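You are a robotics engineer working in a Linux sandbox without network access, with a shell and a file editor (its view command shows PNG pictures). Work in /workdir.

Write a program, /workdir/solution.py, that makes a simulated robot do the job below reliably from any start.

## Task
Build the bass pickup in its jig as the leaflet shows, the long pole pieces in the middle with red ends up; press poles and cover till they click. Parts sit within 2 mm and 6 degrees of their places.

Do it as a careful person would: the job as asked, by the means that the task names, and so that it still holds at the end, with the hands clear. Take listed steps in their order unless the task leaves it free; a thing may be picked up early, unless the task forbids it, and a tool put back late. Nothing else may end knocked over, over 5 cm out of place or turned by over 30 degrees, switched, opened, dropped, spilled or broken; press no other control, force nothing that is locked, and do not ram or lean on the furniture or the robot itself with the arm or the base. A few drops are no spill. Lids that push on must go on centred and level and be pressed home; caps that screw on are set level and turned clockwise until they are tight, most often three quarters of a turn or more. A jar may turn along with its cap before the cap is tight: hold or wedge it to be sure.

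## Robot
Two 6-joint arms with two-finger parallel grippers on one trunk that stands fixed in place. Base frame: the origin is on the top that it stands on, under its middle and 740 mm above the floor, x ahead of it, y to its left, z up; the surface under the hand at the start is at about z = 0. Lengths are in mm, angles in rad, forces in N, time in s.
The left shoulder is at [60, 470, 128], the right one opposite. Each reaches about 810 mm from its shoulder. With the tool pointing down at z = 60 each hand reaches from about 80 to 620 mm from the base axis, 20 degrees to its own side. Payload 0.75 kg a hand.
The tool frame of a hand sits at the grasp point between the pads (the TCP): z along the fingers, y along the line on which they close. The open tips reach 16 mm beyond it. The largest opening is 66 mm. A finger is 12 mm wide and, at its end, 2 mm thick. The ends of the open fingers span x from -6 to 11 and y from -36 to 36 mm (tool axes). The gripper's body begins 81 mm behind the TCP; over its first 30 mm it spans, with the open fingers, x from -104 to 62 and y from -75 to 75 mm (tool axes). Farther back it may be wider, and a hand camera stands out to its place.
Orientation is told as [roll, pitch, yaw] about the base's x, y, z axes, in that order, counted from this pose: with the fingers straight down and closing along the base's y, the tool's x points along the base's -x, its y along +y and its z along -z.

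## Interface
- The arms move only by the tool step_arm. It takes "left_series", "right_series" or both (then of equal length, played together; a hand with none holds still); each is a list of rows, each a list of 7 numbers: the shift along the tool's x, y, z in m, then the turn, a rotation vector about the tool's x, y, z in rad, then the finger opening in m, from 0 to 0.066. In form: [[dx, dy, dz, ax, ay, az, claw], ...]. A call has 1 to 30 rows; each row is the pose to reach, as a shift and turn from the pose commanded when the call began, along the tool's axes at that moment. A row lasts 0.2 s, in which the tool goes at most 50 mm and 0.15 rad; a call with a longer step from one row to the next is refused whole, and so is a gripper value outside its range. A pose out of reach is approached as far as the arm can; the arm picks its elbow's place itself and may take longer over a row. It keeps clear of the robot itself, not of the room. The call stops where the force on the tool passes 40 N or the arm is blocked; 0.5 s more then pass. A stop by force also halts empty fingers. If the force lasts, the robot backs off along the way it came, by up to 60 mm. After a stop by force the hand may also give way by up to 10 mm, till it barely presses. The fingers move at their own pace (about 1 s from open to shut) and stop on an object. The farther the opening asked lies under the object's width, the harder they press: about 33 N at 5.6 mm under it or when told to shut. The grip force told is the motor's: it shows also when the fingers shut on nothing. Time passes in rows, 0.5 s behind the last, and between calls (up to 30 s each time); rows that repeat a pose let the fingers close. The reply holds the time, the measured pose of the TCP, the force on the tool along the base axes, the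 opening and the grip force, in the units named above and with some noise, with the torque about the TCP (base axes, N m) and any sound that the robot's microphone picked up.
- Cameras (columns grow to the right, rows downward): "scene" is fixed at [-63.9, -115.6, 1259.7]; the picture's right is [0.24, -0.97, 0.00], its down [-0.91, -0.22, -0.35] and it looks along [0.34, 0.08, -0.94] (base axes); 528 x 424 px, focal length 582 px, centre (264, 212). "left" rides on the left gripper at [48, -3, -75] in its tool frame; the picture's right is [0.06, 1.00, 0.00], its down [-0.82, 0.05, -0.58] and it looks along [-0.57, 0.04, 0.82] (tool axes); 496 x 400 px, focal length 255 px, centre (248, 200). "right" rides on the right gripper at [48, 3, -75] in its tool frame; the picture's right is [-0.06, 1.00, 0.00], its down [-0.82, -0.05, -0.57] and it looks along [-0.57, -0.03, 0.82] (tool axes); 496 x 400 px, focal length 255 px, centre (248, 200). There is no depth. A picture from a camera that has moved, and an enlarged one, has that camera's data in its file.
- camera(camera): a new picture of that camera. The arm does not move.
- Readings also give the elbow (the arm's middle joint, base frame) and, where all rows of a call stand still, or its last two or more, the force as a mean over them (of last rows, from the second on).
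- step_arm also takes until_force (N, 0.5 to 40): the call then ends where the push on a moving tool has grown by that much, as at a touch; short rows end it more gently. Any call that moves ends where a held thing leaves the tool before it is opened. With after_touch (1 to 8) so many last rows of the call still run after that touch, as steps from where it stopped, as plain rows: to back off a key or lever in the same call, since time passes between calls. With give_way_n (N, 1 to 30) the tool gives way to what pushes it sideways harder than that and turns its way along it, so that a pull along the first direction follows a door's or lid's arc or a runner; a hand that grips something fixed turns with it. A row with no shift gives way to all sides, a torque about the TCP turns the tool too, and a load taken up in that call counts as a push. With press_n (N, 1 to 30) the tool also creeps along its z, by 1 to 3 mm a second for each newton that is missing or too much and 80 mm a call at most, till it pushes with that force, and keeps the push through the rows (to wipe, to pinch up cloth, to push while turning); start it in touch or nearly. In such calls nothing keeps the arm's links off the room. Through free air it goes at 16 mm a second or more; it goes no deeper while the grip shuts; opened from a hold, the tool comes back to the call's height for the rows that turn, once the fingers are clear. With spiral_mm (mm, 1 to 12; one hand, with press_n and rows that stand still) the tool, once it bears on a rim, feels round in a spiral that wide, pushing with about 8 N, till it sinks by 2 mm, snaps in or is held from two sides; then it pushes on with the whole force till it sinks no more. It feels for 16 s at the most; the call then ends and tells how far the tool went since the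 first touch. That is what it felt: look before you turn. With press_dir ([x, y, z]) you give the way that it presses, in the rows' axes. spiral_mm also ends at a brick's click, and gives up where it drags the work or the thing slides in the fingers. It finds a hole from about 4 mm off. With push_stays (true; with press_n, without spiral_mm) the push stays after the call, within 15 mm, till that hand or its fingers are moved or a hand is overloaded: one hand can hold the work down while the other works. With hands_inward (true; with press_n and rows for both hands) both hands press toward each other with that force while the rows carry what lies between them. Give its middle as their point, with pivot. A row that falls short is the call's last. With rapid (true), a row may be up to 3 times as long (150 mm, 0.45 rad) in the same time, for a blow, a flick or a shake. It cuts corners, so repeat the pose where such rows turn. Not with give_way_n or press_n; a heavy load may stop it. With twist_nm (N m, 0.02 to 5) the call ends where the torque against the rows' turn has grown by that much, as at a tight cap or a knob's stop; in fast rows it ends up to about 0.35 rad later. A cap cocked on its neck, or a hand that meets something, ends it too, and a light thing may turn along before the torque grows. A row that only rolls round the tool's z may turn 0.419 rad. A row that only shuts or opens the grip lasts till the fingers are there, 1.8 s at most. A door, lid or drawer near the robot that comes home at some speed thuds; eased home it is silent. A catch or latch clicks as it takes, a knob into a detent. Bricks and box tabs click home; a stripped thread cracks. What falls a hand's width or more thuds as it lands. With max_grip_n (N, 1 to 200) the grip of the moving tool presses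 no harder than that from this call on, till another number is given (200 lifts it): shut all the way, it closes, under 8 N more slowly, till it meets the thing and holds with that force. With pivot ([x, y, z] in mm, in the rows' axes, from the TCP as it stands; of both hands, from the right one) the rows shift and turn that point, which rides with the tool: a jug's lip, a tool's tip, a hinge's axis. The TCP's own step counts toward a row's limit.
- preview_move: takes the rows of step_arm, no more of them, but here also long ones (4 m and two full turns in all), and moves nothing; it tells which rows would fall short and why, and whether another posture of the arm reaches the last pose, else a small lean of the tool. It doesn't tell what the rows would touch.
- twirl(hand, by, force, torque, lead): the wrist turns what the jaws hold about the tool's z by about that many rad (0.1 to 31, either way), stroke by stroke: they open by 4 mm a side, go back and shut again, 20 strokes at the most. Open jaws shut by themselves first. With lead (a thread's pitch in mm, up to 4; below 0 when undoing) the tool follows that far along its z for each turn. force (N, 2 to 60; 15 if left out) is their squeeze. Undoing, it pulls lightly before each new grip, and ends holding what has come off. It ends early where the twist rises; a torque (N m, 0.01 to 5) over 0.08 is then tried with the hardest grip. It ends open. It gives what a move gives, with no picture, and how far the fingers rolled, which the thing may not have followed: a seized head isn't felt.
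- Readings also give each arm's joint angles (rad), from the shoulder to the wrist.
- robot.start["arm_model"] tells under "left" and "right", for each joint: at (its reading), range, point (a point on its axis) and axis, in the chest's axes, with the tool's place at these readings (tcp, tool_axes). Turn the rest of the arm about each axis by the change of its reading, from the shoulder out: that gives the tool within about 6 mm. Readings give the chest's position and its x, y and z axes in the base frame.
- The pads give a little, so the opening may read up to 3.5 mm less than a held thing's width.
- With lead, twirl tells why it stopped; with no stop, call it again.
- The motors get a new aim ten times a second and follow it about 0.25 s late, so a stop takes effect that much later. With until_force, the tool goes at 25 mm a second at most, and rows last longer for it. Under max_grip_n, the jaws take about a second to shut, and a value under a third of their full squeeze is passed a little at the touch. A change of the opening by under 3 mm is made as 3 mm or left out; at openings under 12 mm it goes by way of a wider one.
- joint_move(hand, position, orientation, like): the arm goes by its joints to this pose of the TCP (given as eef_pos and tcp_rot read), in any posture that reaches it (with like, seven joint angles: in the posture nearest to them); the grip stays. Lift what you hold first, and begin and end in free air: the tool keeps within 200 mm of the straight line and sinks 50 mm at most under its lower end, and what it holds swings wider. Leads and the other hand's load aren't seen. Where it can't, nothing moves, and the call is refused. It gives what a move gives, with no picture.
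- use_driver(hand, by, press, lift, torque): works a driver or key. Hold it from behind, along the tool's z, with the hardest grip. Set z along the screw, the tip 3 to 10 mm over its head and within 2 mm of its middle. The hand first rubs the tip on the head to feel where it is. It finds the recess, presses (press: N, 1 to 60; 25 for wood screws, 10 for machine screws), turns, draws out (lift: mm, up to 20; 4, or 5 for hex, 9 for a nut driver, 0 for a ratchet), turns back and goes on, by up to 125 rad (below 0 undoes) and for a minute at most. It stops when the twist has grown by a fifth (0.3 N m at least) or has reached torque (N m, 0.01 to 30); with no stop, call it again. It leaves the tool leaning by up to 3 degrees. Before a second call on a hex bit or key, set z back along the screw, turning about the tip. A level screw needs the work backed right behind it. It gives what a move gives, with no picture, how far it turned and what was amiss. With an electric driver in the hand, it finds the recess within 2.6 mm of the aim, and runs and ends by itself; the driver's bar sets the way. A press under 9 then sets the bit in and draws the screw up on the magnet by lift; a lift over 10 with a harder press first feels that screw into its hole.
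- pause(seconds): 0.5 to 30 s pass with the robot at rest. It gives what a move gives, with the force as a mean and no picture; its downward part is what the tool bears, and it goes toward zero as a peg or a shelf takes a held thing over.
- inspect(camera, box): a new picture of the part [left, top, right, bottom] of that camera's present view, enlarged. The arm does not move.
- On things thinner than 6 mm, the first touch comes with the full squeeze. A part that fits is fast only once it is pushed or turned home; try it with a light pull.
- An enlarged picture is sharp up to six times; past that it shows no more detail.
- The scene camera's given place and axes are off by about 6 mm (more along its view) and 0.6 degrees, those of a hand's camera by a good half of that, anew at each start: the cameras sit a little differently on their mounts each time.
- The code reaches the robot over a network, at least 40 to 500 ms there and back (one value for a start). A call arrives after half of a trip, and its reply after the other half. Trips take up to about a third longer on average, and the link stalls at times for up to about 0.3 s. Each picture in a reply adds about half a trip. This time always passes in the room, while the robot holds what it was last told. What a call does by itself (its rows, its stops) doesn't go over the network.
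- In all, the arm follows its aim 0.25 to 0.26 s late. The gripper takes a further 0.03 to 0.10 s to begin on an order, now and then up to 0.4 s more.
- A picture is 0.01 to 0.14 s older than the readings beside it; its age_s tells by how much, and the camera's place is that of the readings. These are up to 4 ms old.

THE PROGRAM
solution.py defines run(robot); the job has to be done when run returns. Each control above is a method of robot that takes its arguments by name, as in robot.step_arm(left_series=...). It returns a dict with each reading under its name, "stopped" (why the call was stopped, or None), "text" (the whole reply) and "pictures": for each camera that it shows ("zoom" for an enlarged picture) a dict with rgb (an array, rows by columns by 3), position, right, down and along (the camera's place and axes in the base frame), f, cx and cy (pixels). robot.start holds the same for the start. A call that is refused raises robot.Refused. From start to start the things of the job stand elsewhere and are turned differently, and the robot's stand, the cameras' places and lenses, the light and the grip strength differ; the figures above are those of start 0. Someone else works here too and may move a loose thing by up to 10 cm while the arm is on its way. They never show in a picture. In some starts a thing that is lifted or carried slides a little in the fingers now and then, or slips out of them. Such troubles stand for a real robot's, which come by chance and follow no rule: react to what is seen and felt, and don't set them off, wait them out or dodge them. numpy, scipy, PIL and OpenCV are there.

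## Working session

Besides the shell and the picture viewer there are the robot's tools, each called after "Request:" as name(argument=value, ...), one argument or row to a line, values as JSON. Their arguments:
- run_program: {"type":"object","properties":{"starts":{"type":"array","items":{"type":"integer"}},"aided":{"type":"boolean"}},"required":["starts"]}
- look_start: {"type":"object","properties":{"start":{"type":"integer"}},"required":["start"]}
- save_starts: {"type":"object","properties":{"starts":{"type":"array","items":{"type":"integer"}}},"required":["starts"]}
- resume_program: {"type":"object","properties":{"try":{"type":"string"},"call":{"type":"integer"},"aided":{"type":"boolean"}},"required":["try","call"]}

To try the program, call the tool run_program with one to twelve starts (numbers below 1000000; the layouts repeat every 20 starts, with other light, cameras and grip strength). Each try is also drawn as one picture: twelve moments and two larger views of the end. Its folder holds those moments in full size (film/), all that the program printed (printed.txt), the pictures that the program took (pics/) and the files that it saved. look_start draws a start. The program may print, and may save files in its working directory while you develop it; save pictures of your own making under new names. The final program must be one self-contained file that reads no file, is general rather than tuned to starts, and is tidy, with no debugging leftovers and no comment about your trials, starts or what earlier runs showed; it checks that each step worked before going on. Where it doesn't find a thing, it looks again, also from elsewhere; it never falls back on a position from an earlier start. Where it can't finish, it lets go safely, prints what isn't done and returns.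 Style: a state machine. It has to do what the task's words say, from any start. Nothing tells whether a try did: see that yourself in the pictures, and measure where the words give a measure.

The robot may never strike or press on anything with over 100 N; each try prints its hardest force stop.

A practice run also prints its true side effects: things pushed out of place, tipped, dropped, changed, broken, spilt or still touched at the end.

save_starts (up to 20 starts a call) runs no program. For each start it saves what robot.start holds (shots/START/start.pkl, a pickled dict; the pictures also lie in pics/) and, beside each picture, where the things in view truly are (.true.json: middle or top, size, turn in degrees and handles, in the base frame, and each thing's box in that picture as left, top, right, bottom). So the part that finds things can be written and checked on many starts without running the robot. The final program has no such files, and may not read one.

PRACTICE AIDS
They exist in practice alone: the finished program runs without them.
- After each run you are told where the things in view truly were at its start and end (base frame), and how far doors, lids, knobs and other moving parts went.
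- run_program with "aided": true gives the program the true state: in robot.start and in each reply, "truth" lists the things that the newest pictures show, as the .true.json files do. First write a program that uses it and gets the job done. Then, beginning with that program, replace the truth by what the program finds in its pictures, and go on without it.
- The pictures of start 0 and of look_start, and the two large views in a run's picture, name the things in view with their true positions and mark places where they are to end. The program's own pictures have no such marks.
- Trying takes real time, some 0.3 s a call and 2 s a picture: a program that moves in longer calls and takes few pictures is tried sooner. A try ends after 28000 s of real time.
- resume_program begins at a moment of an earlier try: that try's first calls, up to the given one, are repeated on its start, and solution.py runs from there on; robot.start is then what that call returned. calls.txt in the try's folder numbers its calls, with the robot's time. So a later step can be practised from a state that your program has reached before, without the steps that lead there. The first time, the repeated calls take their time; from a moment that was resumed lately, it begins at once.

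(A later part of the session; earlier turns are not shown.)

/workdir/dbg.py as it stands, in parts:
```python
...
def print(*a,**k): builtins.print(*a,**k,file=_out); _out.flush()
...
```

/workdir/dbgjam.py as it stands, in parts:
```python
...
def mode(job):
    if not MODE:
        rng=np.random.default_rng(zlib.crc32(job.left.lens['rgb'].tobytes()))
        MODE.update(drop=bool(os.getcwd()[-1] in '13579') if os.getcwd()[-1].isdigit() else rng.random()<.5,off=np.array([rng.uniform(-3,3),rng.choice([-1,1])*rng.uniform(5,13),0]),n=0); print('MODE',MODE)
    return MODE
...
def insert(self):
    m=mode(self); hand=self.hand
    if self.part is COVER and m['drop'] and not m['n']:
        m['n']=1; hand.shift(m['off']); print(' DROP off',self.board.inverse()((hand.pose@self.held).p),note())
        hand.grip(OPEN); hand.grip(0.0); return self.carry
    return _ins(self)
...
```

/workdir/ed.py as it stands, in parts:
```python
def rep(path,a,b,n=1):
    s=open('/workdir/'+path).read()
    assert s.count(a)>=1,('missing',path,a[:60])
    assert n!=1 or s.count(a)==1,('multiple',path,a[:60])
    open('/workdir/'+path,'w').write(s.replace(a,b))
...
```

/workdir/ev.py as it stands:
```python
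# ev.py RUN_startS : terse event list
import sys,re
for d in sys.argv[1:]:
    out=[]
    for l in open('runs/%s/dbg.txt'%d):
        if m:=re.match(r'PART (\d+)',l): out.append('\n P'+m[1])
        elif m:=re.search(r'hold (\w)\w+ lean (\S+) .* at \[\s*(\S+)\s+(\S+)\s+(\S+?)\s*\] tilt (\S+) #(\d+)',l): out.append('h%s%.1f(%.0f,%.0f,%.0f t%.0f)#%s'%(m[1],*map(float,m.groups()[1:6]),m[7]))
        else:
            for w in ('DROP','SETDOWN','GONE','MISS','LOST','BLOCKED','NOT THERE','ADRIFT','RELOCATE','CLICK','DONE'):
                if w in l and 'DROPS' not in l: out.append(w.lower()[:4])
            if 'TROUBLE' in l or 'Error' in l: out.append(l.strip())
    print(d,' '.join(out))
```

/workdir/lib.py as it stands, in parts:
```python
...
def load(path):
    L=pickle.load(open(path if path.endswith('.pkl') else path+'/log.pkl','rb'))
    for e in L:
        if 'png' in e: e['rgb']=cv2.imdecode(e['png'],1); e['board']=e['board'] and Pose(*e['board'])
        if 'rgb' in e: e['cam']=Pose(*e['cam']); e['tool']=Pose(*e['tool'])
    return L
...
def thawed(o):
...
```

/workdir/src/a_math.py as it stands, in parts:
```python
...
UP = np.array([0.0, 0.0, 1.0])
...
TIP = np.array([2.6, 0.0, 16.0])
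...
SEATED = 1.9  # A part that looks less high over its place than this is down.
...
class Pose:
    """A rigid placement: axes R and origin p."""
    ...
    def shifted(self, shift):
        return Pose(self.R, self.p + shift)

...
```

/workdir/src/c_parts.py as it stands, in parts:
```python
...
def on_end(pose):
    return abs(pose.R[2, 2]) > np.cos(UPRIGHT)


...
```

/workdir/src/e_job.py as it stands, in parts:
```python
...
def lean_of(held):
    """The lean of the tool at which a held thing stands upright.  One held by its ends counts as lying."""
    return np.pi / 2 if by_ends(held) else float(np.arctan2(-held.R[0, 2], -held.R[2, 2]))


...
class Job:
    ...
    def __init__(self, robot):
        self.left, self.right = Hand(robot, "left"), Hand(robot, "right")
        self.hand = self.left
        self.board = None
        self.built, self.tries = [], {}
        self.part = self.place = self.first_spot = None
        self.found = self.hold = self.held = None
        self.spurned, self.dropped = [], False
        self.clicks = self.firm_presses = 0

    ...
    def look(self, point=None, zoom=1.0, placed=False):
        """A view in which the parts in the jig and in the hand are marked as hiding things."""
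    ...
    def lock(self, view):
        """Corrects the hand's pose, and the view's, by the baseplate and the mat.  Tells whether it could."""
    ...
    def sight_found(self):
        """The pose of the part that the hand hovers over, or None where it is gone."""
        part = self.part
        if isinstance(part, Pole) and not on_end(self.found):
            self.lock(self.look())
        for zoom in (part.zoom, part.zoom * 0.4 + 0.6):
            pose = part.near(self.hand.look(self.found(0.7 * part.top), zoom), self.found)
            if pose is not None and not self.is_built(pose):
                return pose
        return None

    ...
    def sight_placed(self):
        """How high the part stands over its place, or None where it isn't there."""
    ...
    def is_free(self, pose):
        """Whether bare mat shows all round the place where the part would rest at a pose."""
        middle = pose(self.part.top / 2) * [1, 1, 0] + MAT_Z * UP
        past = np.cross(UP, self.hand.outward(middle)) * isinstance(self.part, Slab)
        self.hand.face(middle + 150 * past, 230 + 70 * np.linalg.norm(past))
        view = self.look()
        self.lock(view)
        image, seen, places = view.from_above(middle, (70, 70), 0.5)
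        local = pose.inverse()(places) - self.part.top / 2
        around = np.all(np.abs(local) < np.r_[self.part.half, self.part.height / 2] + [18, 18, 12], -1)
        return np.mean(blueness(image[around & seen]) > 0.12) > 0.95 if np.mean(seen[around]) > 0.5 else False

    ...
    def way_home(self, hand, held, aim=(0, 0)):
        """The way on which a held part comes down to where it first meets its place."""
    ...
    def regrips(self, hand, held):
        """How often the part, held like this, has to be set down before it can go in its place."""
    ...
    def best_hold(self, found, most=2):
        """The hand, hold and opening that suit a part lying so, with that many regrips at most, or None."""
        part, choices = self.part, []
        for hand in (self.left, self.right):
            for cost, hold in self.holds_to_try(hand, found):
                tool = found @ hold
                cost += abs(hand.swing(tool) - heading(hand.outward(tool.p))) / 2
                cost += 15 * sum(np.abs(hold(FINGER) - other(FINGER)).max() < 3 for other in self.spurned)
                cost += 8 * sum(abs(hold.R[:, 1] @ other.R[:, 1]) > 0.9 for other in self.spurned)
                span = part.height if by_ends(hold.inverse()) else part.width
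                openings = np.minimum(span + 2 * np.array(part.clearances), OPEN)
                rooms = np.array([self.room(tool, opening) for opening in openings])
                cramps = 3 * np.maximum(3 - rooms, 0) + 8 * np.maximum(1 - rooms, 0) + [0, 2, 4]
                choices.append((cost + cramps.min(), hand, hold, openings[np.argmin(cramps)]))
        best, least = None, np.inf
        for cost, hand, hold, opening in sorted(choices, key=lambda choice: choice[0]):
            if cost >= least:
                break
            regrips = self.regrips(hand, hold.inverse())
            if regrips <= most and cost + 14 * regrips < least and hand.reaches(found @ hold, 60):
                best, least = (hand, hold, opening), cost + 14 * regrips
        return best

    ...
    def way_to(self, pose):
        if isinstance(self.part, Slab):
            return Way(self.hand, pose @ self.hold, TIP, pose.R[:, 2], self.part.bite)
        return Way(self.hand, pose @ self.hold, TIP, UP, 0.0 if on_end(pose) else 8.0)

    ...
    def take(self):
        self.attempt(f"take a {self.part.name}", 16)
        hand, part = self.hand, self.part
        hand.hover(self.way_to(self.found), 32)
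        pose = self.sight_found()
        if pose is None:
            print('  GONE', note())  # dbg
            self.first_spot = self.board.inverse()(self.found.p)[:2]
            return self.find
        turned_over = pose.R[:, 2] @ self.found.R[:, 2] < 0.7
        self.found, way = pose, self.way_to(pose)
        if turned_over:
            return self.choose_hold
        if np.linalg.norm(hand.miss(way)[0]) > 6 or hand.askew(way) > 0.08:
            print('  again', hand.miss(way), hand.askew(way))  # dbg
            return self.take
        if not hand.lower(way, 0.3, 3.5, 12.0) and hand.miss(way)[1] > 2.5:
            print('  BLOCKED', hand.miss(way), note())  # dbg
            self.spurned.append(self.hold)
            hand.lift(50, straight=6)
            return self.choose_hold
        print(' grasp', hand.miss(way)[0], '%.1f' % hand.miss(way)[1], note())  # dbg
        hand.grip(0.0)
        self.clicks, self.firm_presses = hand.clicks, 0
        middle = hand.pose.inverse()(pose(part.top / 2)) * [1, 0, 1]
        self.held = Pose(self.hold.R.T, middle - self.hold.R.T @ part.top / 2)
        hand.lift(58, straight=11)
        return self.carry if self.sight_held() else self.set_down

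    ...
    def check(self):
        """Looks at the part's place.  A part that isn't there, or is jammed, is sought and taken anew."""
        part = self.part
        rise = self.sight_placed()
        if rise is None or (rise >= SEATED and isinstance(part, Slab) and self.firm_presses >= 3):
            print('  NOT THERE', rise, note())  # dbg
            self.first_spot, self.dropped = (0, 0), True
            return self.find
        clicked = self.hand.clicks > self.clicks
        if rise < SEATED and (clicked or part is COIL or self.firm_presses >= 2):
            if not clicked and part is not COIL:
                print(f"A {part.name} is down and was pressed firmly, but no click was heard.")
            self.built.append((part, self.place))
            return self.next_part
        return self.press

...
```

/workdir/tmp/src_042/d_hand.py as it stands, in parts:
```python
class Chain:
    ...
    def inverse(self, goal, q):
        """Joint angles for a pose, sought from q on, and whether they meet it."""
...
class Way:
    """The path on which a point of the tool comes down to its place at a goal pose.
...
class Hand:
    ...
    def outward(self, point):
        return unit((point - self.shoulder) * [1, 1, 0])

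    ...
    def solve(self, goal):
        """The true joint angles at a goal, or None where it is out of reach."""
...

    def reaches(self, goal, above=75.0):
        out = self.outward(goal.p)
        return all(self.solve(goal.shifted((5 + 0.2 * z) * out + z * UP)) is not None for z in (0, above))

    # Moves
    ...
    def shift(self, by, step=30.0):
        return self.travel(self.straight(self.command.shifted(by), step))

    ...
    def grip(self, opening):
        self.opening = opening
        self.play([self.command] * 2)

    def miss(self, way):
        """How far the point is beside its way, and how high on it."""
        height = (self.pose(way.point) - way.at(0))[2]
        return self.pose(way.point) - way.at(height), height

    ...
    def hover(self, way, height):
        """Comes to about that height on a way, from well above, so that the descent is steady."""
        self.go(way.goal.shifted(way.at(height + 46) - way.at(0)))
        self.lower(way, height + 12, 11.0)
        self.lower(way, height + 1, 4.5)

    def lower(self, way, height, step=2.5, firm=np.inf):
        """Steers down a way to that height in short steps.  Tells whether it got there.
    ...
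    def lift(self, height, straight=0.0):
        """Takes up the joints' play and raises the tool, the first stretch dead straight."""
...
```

```bash
cd /workdir && python3 - <<'E'
from ed import *
rep('src/d_hand.py','''    def reaches(self, goal, above=75.0):
        out = self.outward(goal.p)
        return all(self.solve(goal.shifted((5 + 0.2 * z) * out + z * UP)) is not None for z in (0, above))
''','''    def reaches(self, goal, above=75.0, axis=UP):
        """Whether it can come down to a goal from that high along an axis."""
        out = self.outward(goal.p)
        return all(self.solve(goal.shifted((5 + 0.2 * z) * out + z * axis)) is not None for z in (0, above))
''')
rep('src/e_job.py','''        best, least = None, np.inf
''','''        best, least, axis = None, np.inf, found.R[:, 2] if isinstance(part, Slab) else UP
''')
rep('src/e_job.py','hand.reaches(found @ hold, 60):','hand.reaches(found @ hold, 60, axis):')
rep('src/e_job.py','''        hand.hover(self.way_to(self.found), 32)
        pose = self.sight_found()
''','''        way = self.way_to(self.found)
        hand.hover(way, 32)
        if np.linalg.norm(hand.miss(way)[0]) > 15:
            print('  CANNOT', hand.miss(way), note())  # dbg
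            self.spurned.append(self.hold)
            return self.choose_hold
        pose = self.sight_found()
''')
rep('src/e_job.py','''        part = self.part
        if isinstance(part, Pole) and not on_end(self.found):
            self.lock(self.look())
''','''        part = self.part
        if self.jammed:
            self.lock(self.look(placed=True))
            return self.found
        if isinstance(part, Pole) and not on_end(self.found):
            self.lock(self.look())
''')
rep('src/e_job.py','''        """Looks at the part's place.  A part that isn't there, or is jammed, is sought and taken anew."""
        part = self.part
        rise = self.sight_placed()
        if rise is None or (rise >= SEATED and isinstance(part, Slab) and self.firm_presses >= 3):
            print('  NOT THERE', rise, note())  # dbg
''','''        """Looks at the part's place.  A part that isn't there, or is jammed, is taken anew."""
        part = self.part
        rise = self.sight_placed()
        self.jammed = rise is not None and rise >= SEATED and isinstance(part, Slab) and self.firm_presses >= 3
        if self.jammed:
            print('  JAMMED', rise, note())  # dbg
            self.found = self.board @ Pose(p=self.place + rise * UP)
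            return self.choose_hold
        if rise is None:
            print('  NOT THERE', note())  # dbg
''')
rep('src/e_job.py','''        self.spurned, self.dropped = [], False
        self.clicks = self''','''        self.spurned, self.dropped, self.jammed = [], False, False
        self.clicks = self''')
rep('src/e_job.py','''        hand.grip(0.0)
        self.clicks, self.firm_presses = hand.clicks, 0
''','''        hand.grip(0.0)
        self.clicks, self.firm_presses, self.jammed = hand.clicks, 0, False
''')
E
cat > t44.py <<'E'
# hold choices: logged against present, and the case of 045/307
from lib import *
import sys
note=lambda:''
def job_of(fr):
    j=thawed(fr)
    for k,v in vars(j).items():
        if isinstance(v,str) and v.startswith('__hand__'): setattr(j,k,getattr(j,v[8:]))
    return j
n=ch=0
for f in sorted(glob.glob('runs/03[467]*/states.pkl')+glob.glob('runs/045*/states.pkl')):
    S=pickle.load(open(f,'rb'))
    for a,b in zip(S,S[1:]):
        if a[0]=='choose_hold' and b[0]=='take' and a[3]['part'] in('__part__COIL','__part__COVER'):
            j,k=job_of(a[3]),job_of(b[3])
            if j.found.tilt<0.03: continue
            c=j.best_hold(j.found); n+=1
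            if c is None or c[0].side!=k.hand.side or not np.allclose(c[1].R,k.hold.R) or not np.allclose(c[1].p,k.hold.p):
                ch+=1; print(f[5:17],j.part.name,'tilt %.0f'%np.degrees(j.found.tilt),'was',k.hand.side,'%.2f'%lean_of(k.hold.inverse()),k.hold(TIP),'now',c and (c[0].side,round(lean_of(c[1].inverse()),2),c[1](TIP),j.regrips(c[0],c[1].inverse())))
print(n,ch)
E
python3 t44.py
```

```text
036_start26/ coil tilt 21 was right 0.15 [ 0.  19.   8.5] now ('left', 0.3, array([  0. , -19. ,   8.5]), 0)
045_start307 cover tilt 22 was right 0.30 [0. 0. 8.] now ('left', 0.46, array([0., 0., 8.]), 0)
39 2
```

```bash
cd /workdir && python3 - <<'E'
from ed import *
rep('src/e_job.py','''        self.clicks, self.firm_presses, self.jammed = hand.clicks, 0, False
        middle =''','''        middle =''')
rep('src/e_job.py','''        hand.lift(58, straight=11)
''','''        hand.lift(58, straight=part.stroke if self.jammed else 11)
        self.clicks, self.firm_presses, self.jammed = hand.clicks, 0, False
''')
rep('dbgjam.py','rng.choice([-1,1])*rng.uniform(5,13),0]','rng.choice([-1,1])*rng.uniform(6,12),0]')
rep('dbgjam.py',"m['n']=1; hand.shift(m['off']);","m['n']=1; w=self.way_home(hand,self.held); hand.lower(Way(hand,w.goal.shifted(m['off']),w.point),5,2.0);")
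E
sed -i "s/'RELOCATE',/'RELOCATE','JAMMED','CANNOT',/" ev.py
./build.sh dbg.py dbgjam.py dbgrun.py
```

```text
(no output)
```

Request:
run_program(
  starts=[321,307,311,305,308,300],
)

```text
start 321: the program ran to its end; ended at 1194 s after 1228 calls; force stops 0; side effects: none; picture: runs/046_start321/film.png
truly, at the start (base frame, mm): pickup coil middle [455.0, 8.0, 18.0], turned -61.0 degrees; pickup coil middle [449.0, -99.0, 18.0], turned -15.0 degrees; short pole piece middle [380.0, 165.0, 23.0], turned -90.0 degrees; long pole piece middle [425.0, 165.0, 25.0], turned -90.0 degrees; long pole piece middle [335.0, 165.0, 25.0], turned -90.0 degrees; short pole piece middle [380.0, 81.0, 23.0], turned -90.0 degrees; short pole piece middle [425.0, 81.0, 23.0], turned -90.0 degrees; long pole piece middle [380.0, 123.0, 25.0], turned -90.0 degrees; long pole piece middle [425.0, 123.0, 25.0], turned -90.0 degrees; short pole piece middle [335.0, 123.0, 23.0], turned -90.0 degrees; pickup cover middle [226.0, -181.0, 22.0], turned -127.0 degrees; pickup baseplate middle [345.0, -50.0, 29.0], turned -90.0 degrees; pickup project board middle [365.0, -50.0, 16.0], turned -90.0 degrees; tour t-shirt middle [364.0, 436.0, 35.0], its own corners (two of the hem, then the upper outer ends) [[388.0, 376.0, 1.0], [341.0, 427.0, 1.0], [375.0, 542.0, 1.0], [403.0, 460.0, 1.0]], the middle of its top edge [386.0, 452.0, 77.0], 17% lying open; pickup leaflet middle [627.0, -70.0, 133.0], turned -90.0 degrees
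truly, at the end (base frame, mm): pickup coil middle [333.0, -50.0, 39.0], turned -90.0 degrees; pickup coil middle [358.0, -50.0, 39.0], turned 91.0 degrees; short pole piece middle [358.0, -78.0, 39.0], turned -90.0 degrees; long pole piece middle [333.0, -40.0, 41.0], turned -89.0 degrees; long pole piece middle [358.0, -40.0, 41.0], turned -89.0 degrees; short pole piece middle [333.0, -21.0, 39.0], turned -90.0 degrees; short pole piece middle [358.0, -21.0, 39.0], turned -72.0 degrees; long pole piece middle [358.0, -59.0, 41.0], turned -89.0 degrees; long pole piece middle [333.0, -59.0, 41.0], turned -89.0 degrees; short pole piece middle [333.0, -78.0, 39.0], turned -89.0 degrees; pickup cover middle [345.0, -49.0, 38.0], turned -90.0 degrees; tour t-shirt middle [364.0, 436.0, 35.0], its own corners (two of the hem, then the upper outer ends) [[388.0, 376.0, 1.0], [341.0, 427.0, 1.0], [375.0, 542.0, 1.0], [403.0, 460.0, 1.0]], the middle of its top edge [386.0, 452.0, 77.0], 17% lying open; orange patch plug middle [292.0, -489.0, 7.0], turned 172.0 degrees; orange patch plug middle [328.0, -489.0, 7.0], turned 11.0 degrees; red patch plug middle [253.0, -489.0, 7.0], turned 8.0 degrees; red patch plug middle [217.0, -489.0, 7.0], turned 155.0 degrees

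start 307: the program ran to its end; ended at 906 s after 1106 calls; force stops 0; side effects: none; picture: runs/046_start307/film.png
truly, at the start (base frame, mm): pickup coil middle [481.0, 10.0, 18.0], turned -11.0 degrees; pickup coil middle [378.0, -215.0, 18.0], turned -95.0 degrees; short pole piece middle [380.0, 165.0, 23.0], turned -90.0 degrees; long pole piece middle [425.0, 165.0, 25.0], turned -90.0 degrees; long pole piece middle [335.0, 165.0, 25.0], turned -90.0 degrees; short pole piece middle [380.0, 81.0, 23.0], turned -90.0 degrees; short pole piece middle [425.0, 81.0, 23.0], turned -90.0 degrees; long pole piece middle [380.0, 123.0, 25.0], turned -90.0 degrees; long pole piece middle [425.0, 123.0, 25.0], turned -90.0 degrees; short pole piece middle [335.0, 123.0, 23.0], turned -90.0 degrees; pickup cover middle [258.0, -202.0, 22.0], turned 108.0 degrees; pickup baseplate middle [345.0, -50.0, 29.0], turned -90.0 degrees; pickup project board middle [365.0, -50.0, 16.0], turned -90.0 degrees; pickup leaflet middle [635.0, -50.0, 133.0], turned -90.0 degrees; tour t-shirt middle [364.0, 436.0, 35.0], its own corners (two of the hem, then the upper outer ends) [[388.0, 376.0, 1.0], [341.0, 427.0, 1.0], [375.0, 542.0, 1.0], [403.0, 460.0, 1.0]], the middle of its top edge [386.0, 452.0, 77.0], 17% lying open
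truly, at the end (base frame, mm): pickup coil middle [333.0, -50.0, 39.0], turned -90.0 degrees; pickup coil middle [358.0, -50.0, 39.0], turned -90.0 degrees; short pole piece middle [358.0, -78.0, 39.0], turned -89.0 degrees; long pole piece middle [333.0, -41.0, 41.0], turned -89.0 degrees; long pole piece middle [358.0, -40.0, 41.0], turned -89.0 degrees; short pole piece middle [357.0, -21.0, 39.0], turned -90.0 degrees; short pole piece middle [332.0, -22.0, 39.0], turned -89.0 degrees; long pole piece middle [358.0, -59.0, 41.0], turned -88.0 degrees; long pole piece middle [333.0, -60.0, 41.0], turned -89.0 degrees; short pole piece middle [333.0, -79.0, 39.0], turned -88.0 degrees; pickup cover middle [345.0, -50.0, 38.0], turned 91.0 degrees; tour t-shirt middle [364.0, 436.0, 35.0], its own corners (two of the hem, then the upper outer ends) [[388.0, 376.0, 1.0], [341.0, 427.0, 1.0], [375.0, 542.0, 1.0], [403.0, 460.0, 1.0]], the middle of its top edge [386.0, 452.0, 77.0], 17% lying open; orange patch plug middle [292.0, -489.0, 7.0], turned 172.0 degrees; red patch plug middle [253.0, -489.0, 7.0], turned 8.0 degrees; orange patch plug middle [328.0, -489.0, 7.0], turned 11.0 degrees; red patch plug middle [217.0, -489.0, 7.0], turned 155.0 degrees

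start 311: the program ran to its end; ended at 1104 s after 1349 calls; force stops 0; side effects: none; picture: runs/046_start311/film.png
truly, at the start (base frame, mm): pickup coil middle [386.0, -209.0, 18.0], turned -78.0 degrees; pickup coil middle [443.0, -30.0, 18.0], turned 90.0 degrees; short pole piece middle [380.0, 165.0, 23.0], turned -90.0 degrees; long pole piece middle [425.0, 165.0, 25.0], turned -90.0 degrees; long pole piece middle [335.0, 165.0, 25.0], turned -90.0 degrees; short pole piece middle [380.0, 81.0, 23.0], turned -90.0 degrees; short pole piece middle [425.0, 81.0, 23.0], turned -90.0 degrees; long pole piece middle [380.0, 123.0, 25.0], turned -90.0 degrees; long pole piece middle [425.0, 123.0, 25.0], turned -90.0 degrees; short pole piece middle [335.0, 123.0, 23.0], turned -90.0 degrees; pickup cover middle [237.0, -278.0, 22.0], turned -21.0 degrees; pickup baseplate middle [345.0, -50.0, 29.0], turned -90.0 degrees; pickup project board middle [365.0, -50.0, 16.0], turned -90.0 degrees; tour t-shirt middle [364.0, 436.0, 35.0], its own corners (two of the hem, then the upper outer ends) [[388.0, 376.0, 1.0], [341.0, 427.0, 1.0], [375.0, 542.0, 1.0], [403.0, 460.0, 1.0]], the middle of its top edge [386.0, 452.0, 77.0], 17% lying open; pickup leaflet middle [629.0, 65.0, 133.0], turned -91.0 degrees
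truly, at the end (base frame, mm): pickup coil middle [357.0, -51.0, 39.0], turned -89.0 degrees; pickup coil middle [333.0, -50.0, 39.0], turned 90.0 degrees; short pole piece middle [358.0, -79.0, 39.0], turned -89.0 degrees; long pole piece middle [333.0, -41.0, 41.0], turned -89.0 degrees; long pole piece middle [358.0, -41.0, 41.0], turned -90.0 degrees; short pole piece middle [358.0, -22.0, 39.0], turned -74.0 degrees; short pole piece middle [333.0, -22.0, 39.0], turned -90.0 degrees; long pole piece middle [358.0, -60.0, 41.0], turned -90.0 degrees; long pole piece middle [333.0, -60.0, 41.0], turned -108.0 degrees; short pole piece middle [333.0, -79.0, 39.0], turned -73.0 degrees; pickup cover middle [345.0, -50.0, 38.0], turned 90.0 degrees; tour t-shirt middle [364.0, 436.0, 35.0], its own corners (two of the hem, then the upper outer ends) [[388.0, 376.0, 1.0], [341.0, 427.0, 1.0], [375.0, 542.0, 1.0], [403.0, 460.0, 1.0]], the middle of its top edge [386.0, 452.0, 77.0], 17% lying open; orange patch plug middle [328.0, -489.0, 7.0], turned 11.0 degrees; orange patch plug middle [292.0, -489.0, 7.0], turned 172.0 degrees; red patch plug middle [253.0, -489.0, 7.0], turned 8.0 degrees; red patch plug middle [217.0, -489.0, 7.0], turned 155.0 degrees

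start 305: the program ran to its end; ended at 1037 s after 1143 calls; force stops 0; side effects: none; picture: runs/046_start305/film.png
truly, at the start (base frame, mm): pickup coil middle [452.0, 27.0, 18.0], turned 11.0 degrees; pickup coil middle [468.0, -190.0, 18.0], turned 105.0 degrees; short pole piece middle [380.0, 215.0, 23.0], turned -90.0 degrees; long pole piece middle [425.0, 215.0, 25.0], turned -90.0 degrees; long pole piece middle [335.0, 215.0, 25.0], turned -90.0 degrees; short pole piece middle [380.0, 131.0, 23.0], turned -90.0 degrees; short pole piece middle [425.0, 131.0, 23.0], turned -90.0 degrees; long pole piece middle [380.0, 173.0, 25.0], turned -90.0 degrees; long pole piece middle [425.0, 173.0, 25.0], turned -90.0 degrees; short pole piece middle [335.0, 173.0, 23.0], turned -90.0 degrees; pickup cover middle [205.0, -116.0, 18.0], turned 111.0 degrees; pickup baseplate middle [345.0, 0.0, 29.0], turned -90.0 degrees; pickup project board middle [365.0, 0.0, 16.0], turned -90.0 degrees; tour t-shirt middle [364.0, 486.0, 35.0], its own corners (two of the hem, then the upper outer ends) [[388.0, 426.0, 1.0], [341.0, 477.0, 1.0], [375.0, 592.0, 1.0], [403.0, 510.0, 1.0]], the middle of its top edge [386.0, 502.0, 77.0], 17% lying open; pickup leaflet middle [636.0, -20.0, 133.0], turned -90.0 degrees
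truly, at the end (base frame, mm): pickup coil middle [332.0, 0.0, 39.0], turned -90.0 degrees; pickup coil middle [357.0, 0.0, 39.0], turned 90.0 degrees; short pole piece middle [357.0, -28.0, 39.0], turned -90.0 degrees; long pole piece middle [332.0, 9.0, 41.0], turned -90.0 degrees; long pole piece middle [357.0, 10.0, 41.0], turned -89.0 degrees; short pole piece middle [357.0, 29.0, 39.0], turned -89.0 degrees; short pole piece middle [332.0, 28.0, 39.0], turned -89.0 degrees; long pole piece middle [357.0, -9.0, 41.0], turned -90.0 degrees; long pole piece middle [332.0, -10.0, 41.0], turned -90.0 degrees; short pole piece middle [332.0, -29.0, 39.0], turned -90.0 degrees; pickup cover middle [344.0, 0.0, 38.0], turned 91.0 degrees; orange patch plug middle [292.0, -439.0, 7.0], turned 172.0 degrees; tour t-shirt middle [364.0, 486.0, 35.0], its own corners (two of the hem, then the upper outer ends) [[388.0, 426.0, 1.0], [341.0, 477.0, 1.0], [375.0, 592.0, 1.0], [403.0, 510.0, 1.0]], the middle of its top edge [386.0, 502.0, 77.0], 17% lying open; red patch plug middle [253.0, -439.0, 7.0], turned 8.0 degrees; orange patch plug middle [328.0, -439.0, 7.0], turned 11.0 degrees; red patch plug middle [217.0, -439.0, 7.0], turned 155.0 degrees

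start 308: the program ran to its end; ended at 1062 s after 1259 calls; force stops 0; side effects: none; picture: runs/046_start308/film.png
truly, at the start (base frame, mm): pickup coil middle [330.0, -308.0, 18.0], turned -49.0 degrees; pickup coil middle [430.0, -168.0, 18.0], turned 143.0 degrees; short pole piece middle [330.0, 115.0, 23.0], turned -90.0 degrees; long pole piece middle [375.0, 115.0, 25.0], turned -90.0 degrees; long pole piece middle [285.0, 115.0, 25.0], turned -90.0 degrees; short pole piece middle [330.0, 31.0, 23.0], turned -90.0 degrees; short pole piece middle [375.0, 31.0, 23.0], turned -90.0 degrees; long pole piece middle [330.0, 73.0, 25.0], turned -90.0 degrees; long pole piece middle [375.0, 73.0, 25.0], turned -90.0 degrees; short pole piece middle [285.0, 73.0, 23.0], turned -90.0 degrees; pickup cover middle [197.0, -210.0, 22.0], turned 44.0 degrees; pickup baseplate middle [295.0, -100.0, 29.0], turned -90.0 degrees; pickup project board middle [315.0, -100.0, 16.0], turned -90.0 degrees; pickup leaflet middle [591.0, -99.0, 133.0], turned -90.0 degrees; tour t-shirt middle [314.0, 386.0, 35.0], its own corners (two of the hem, then the upper outer ends) [[338.0, 326.0, 1.0], [291.0, 377.0, 1.0], [325.0, 492.0, 1.0], [353.0, 410.0, 1.0]], the middle of its top edge [336.0, 402.0, 77.0], 17% lying open
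truly, at the end (base frame, mm): pickup coil middle [283.0, -100.0, 39.0], turned 90.0 degrees; pickup coil middle [308.0, -99.0, 39.0], turned 90.0 degrees; short pole piece middle [308.0, -128.0, 39.0], turned -90.0 degrees; long pole piece middle [283.0, -90.0, 41.0], turned -90.0 degrees; long pole piece middle [308.0, -90.0, 41.0], turned -89.0 degrees; short pole piece middle [308.0, -71.0, 39.0], turned -91.0 degrees; short pole piece middle [283.0, -71.0, 39.0], turned -90.0 degrees; long pole piece middle [308.0, -109.0, 41.0], turned -90.0 degrees; long pole piece middle [283.0, -109.0, 41.0], turned -89.0 degrees; short pole piece middle [283.0, -128.0, 39.0], turned -89.0 degrees; pickup cover middle [295.0, -99.0, 38.0], turned 90.0 degrees; tour t-shirt middle [314.0, 386.0, 35.0], its own corners (two of the hem, then the upper outer ends) [[338.0, 326.0, 1.0], [291.0, 377.0, 1.0], [325.0, 492.0, 1.0], [353.0, 410.0, 1.0]], the middle of its top edge [336.0, 402.0, 77.0], 17% lying open; pickup baseplate middle [295.0, -99.0, 29.0], turned -90.0 degrees; orange patch plug middle [278.0, -539.0, 7.0], turned 11.0 degrees; orange patch plug middle [242.0, -539.0, 7.0], turned 172.0 degrees; pickup project board middle [315.0, -100.0, 16.0], turned -90.0 degrees

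start 300: the program ran to its end; ended at 978 s after 1200 calls; force stops 0; side effects: none; picture: runs/046_start300/film.png
truly, at the start (base frame, mm): pickup coil middle [393.0, -140.0, 18.0], turned -3.0 degrees; pickup coil middle [486.0, -223.0, 18.0], turned -98.0 degrees; short pole piece middle [380.0, 165.0, 23.0], turned -90.0 degrees; long pole piece middle [425.0, 165.0, 25.0], turned -90.0 degrees; long pole piece middle [335.0, 165.0, 25.0], turned -90.0 degrees; short pole piece middle [380.0, 81.0, 23.0], turned -90.0 degrees; short pole piece middle [425.0, 81.0, 23.0], turned -90.0 degrees; long pole piece middle [380.0, 123.0, 25.0], turned -90.0 degrees; long pole piece middle [425.0, 123.0, 25.0], turned -90.0 degrees; short pole piece middle [335.0, 123.0, 23.0], turned -90.0 degrees; pickup cover middle [211.0, -132.0, 18.0], turned -89.0 degrees; pickup baseplate middle [345.0, -50.0, 29.0], turned -90.0 degrees; pickup project board middle [365.0, -50.0, 16.0], turned -90.0 degrees; pickup leaflet middle [636.0, -56.0, 133.0], turned -88.0 degrees; tour t-shirt middle [364.0, 436.0, 35.0], its own corners (two of the hem, then the upper outer ends) [[388.0, 376.0, 1.0], [341.0, 427.0, 1.0], [375.0, 542.0, 1.0], [403.0, 461.0, 1.0]], the middle of its top edge [386.0, 452.0, 77.0], 17% lying open
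truly, at the end (base frame, mm): pickup coil middle [358.0, -50.0, 39.0], turned 90.0 degrees; pickup coil middle [333.0, -50.0, 39.0], turned -90.0 degrees; short pole piece middle [358.0, -79.0, 39.0], turned -90.0 degrees; long pole piece middle [333.0, -41.0, 41.0], turned -90.0 degrees; long pole piece middle [358.0, -41.0, 41.0], turned -90.0 degrees; short pole piece middle [358.0, -22.0, 39.0], turned -90.0 degrees; short pole piece middle [333.0, -22.0, 39.0], turned -90.0 degrees; long pole piece middle [358.0, -60.0, 41.0], turned -89.0 degrees; long pole piece middle [333.0, -60.0, 41.0], turned -90.0 degrees; short pole piece middle [333.0, -79.0, 39.0], turned -73.0 degrees; pickup cover middle [345.0, -50.0, 38.0], turned -90.0 degrees; tour t-shirt middle [364.0, 436.0, 35.0], its own corners (two of the hem, then the upper outer ends) [[388.0, 376.0, 1.0], [341.0, 427.0, 1.0], [375.0, 542.0, 1.0], [403.0, 461.0, 1.0]], the middle of its top edge [386.0, 452.0, 77.0], 17% lying open; orange patch plug middle [292.0, -489.0, 7.0], turned 172.0 degrees; red patch plug middle [253.0, -489.0, 7.0], turned 8.0 degrees; orange patch plug middle [328.0, -489.0, 7.0], turned 11.0 degrees; red patch plug middle [217.0, -489.0, 7.0], turned 155.0 degrees
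```

```bash
cd /workdir && cat build.sh && wc -l src/*.py && ls
```

```text
#!/bin/bash
# build.sh [experiment files]: solution.py = src parts + given files; no files: the clean final build
cd /workdir
python3 - "$@" <<'P'
import glob,sys
final=len(sys.argv)==1
fs=sorted(glob.glob('src/[a-z]_*.py' if final else 'src/[a-y]_*.py'))+sys.argv[1:]
s='\n\n'.join(open(f).read().rstrip('\n')+'\n' for f in fs)
if final: s=''.join(l for l in s.splitlines(True) if not l.rstrip().endswith('# dbg'))
open('solution.py','w').write(s)
compile(s,'s','exec')
P
  127 src/a_math.py
  252 src/b_vision.py
  491 src/c_parts.py
  312 src/d_hand.py
  574 src/e_job.py
   10 src/z_run.py
 1766 total
an1.py
an10.py
an11.py
an12.py
an13.py
an14.py
an2.py
an3.py
an4.py
an5.py
an6.py
an7.py
an8.py
an9.py
base.py
build.sh
dbg.py
dbgd1.py
dbgd2.py
dbgd3.py
dbgdrop.py
dbgends.py
dbgjam.py
dbgrun.py
dbgrun4.py
dbgrun8.py
dbgslab.py
e1.py
e2.py
e3.py
e4.py
e5.py
e6.py
e7.py
ed.py
ev.py
exp.py
fp.py
kin.py
lib.py
mont.py
mv.py
ov.py
ov2.py
pat.py
pics
plot.py
resume.pkl
resume.py
runs
sh.py
shots
show.py
sm.py
solution.py
src
start0
t1.py
t10.py
t11.py
t12.py
t13.py
t14.py
t15.py
t16.py
t17.py
t18.py
t19.py
t2.py
t20.py
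t21.py
t22.py
t23.py
t24.py
t25.py
t26.py
t27.py
t28.py
t29.py
t3.py
t30.py
t31.py
t32.py
t33.py
t34.py
t35.py
t36.py
t37.py
t38.py
t39.py
t4.py
t40.py
t41.py
t42.py
t43.py
t44.py
t5.py
t6.py
t7.py
t8.py
t9.py
tmp
vis0.py
```

```bash
cd /workdir && python3 ev.py 046_start321 046_start307 046_start311 046_start305 046_start308 046_start300 2>&1 | cut -c1-220 | head -150
```

```text
046_start321 
 P0 hl0.5(35,173,12 t0)#14 clic 
 P1 hl0.5(80,173,12 t0)#28 clic 
 P2 hl0.5(-10,215,12 t0)#42 clic 
 P3 hl0.5(80,215,12 t0)#56 clic 
 P4 hl0.5(35,215,12 t0)#71 clic 
 P5 hl0.5(-9,173,12 t0)#87 
 P6 hl0.5(80,131,12 t0)#103 miss clic 
 P7 hl0.5(35,130,12 t0)#137 miss clic 
 P8 hr-0.0(104,-49,10 t2)#157 miss 
 P9 hl0.3(110,59,10 t0)#172 
 P10 hr-0.0(-119,-131,13 t1)#182 drop adri lost not  hr-0.0(5,-11,40 t17)#195 clic done
046_start307 
 P0 hl0.5(35,173,12 t0)#14 clic 
 P1 hl0.5(80,173,12 t0)#28 clic 
 P2 hl0.5(-9,215,12 t0)#42 clic 
 P3 hl0.5(80,215,12 t0)#56 clic 
 P4 hl0.5(35,215,12 t0)#70 clic 
 P5 hl0.5(-9,173,12 t0)#84 clic 
 P6 hl0.5(35,131,12 t0)#98 clic 
 P7 hl0.5(80,131,12 t0)#112 clic 
 P8 hr-0.0(33,-165,12 t1)#126 
 P9 hl0.3(136,60,10 t2)#142 
 P10 hr-0.0(-86,-152,12 t2)#152 drop clic done
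046_start311 
 P0 hl0.5(35,173,12 t0)#14 clic 
 P1 hl0.5(80,173,12 t0)#28 miss clic 
 P2 hl0.5(-10,215,12 t0)#47 clic 
 P3 hl0.5(80,215,12 t0)#61 miss clic 
 P4 hl0.5(35,215,12 t0)#80 clic 
 P5 hl0.5(-10,173,12 t0)#95 miss clic 
 P6 hl0.5(35,131,12 t0)#114 clic 
 P7 hl0.5(80,131,12 t0)#130 clic 
 P8 hr-0.0(41,-159,14 t1)#144 
 P9 hr0.1(99,21,9 t1)#156 setd hr-0.0(-58,-194,31 t0)#160 miss 
 P10 hr-0.0(-109,-230,12 t0)#176 drop setd hr-0.0(-108,-229,16 t0)#184 clic done
046_start305 
 P0 hl0.3(35,173,12 t0)#14 clic 
 P1 hl0.3(80,173,12 t0)#28 clic 
 P2 hl0.3(-10,215,12 t0)#42 clic 
 P3 hl0.3(80,215,12 t0)#56 clic 
 P4 hl0.3(35,215,12 t0)#70 clic 
 P5 hl0.3(-10,173,12 t0)#84 clic 
 P6 hl0.3(35,131,12 t0)#98 clic 
 P7 hl0.3(80,131,12 t0)#114 clic 
 P8 hr0.1(124,-190,10 t0)#128 
 P9 hl0.1(108,28,9 t1)#138 setd hl-0.0(-80,200,11 t0)#142 
 P10 hl0.1(-139,-116,9 t11)#152 adri drop clic done
046_start308 
 P0 hl0.6(35,173,12 t0)#14 clic 
 P1 hl0.6(80,173,12 t0)#28 clic 
 P2 hl0.6(-10,215,12 t0)#42 clic 
 P3 hl0.6(80,215,12 t0)#56 clic 
 P4 hl0.6(35,215,12 t0)#70 clic 
 P5 hl0.6(-10,173,12 t0)#85 clic 
 P6 hr0.3(35,131,12 t0)#101 clic 
 P7 hr0.3(80,131,12 t0)#119 clic 
 P8 hr-0.0(135,-68,10 t2)#133 
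 P9 hr-0.0(35,-208,12 t2)#143 adri lost not  hr-0.0(36,-210,8 t1)#154 
 P10 hr-0.0(-98,-110,13 t1)#164 miss jamm hr-0.0(0,0,32 t0)#186 clic done
046_start300 
 P0 hl0.5(35,173,12 t0)#14 clic 
 P1 hl0.5(80,173,12 t0)#28 clic 
 P2 hl0.5(-10,215,12 t0)#42 clic 
 P3 hl0.5(80,215,12 t0)#56 clic 
 P4 hl0.5(35,215,12 t0)#71 clic 
 P5 hl0.5(-10,173,12 t0)#85 clic 
 P6 hl0.5(35,131,12 t0)#101 clic 
 P7 hl0.5(80,131,12 t0)#117 clic 
 P8 hr-0.0(48,-90,13 t2)#131 
 P9 hr-0.0(141,-173,12 t0)#141 
 P10 hr-0.0(-133,-82,9 t16)#151 jamm hr-0.0(0,0,32 t0)#168 clic done
```

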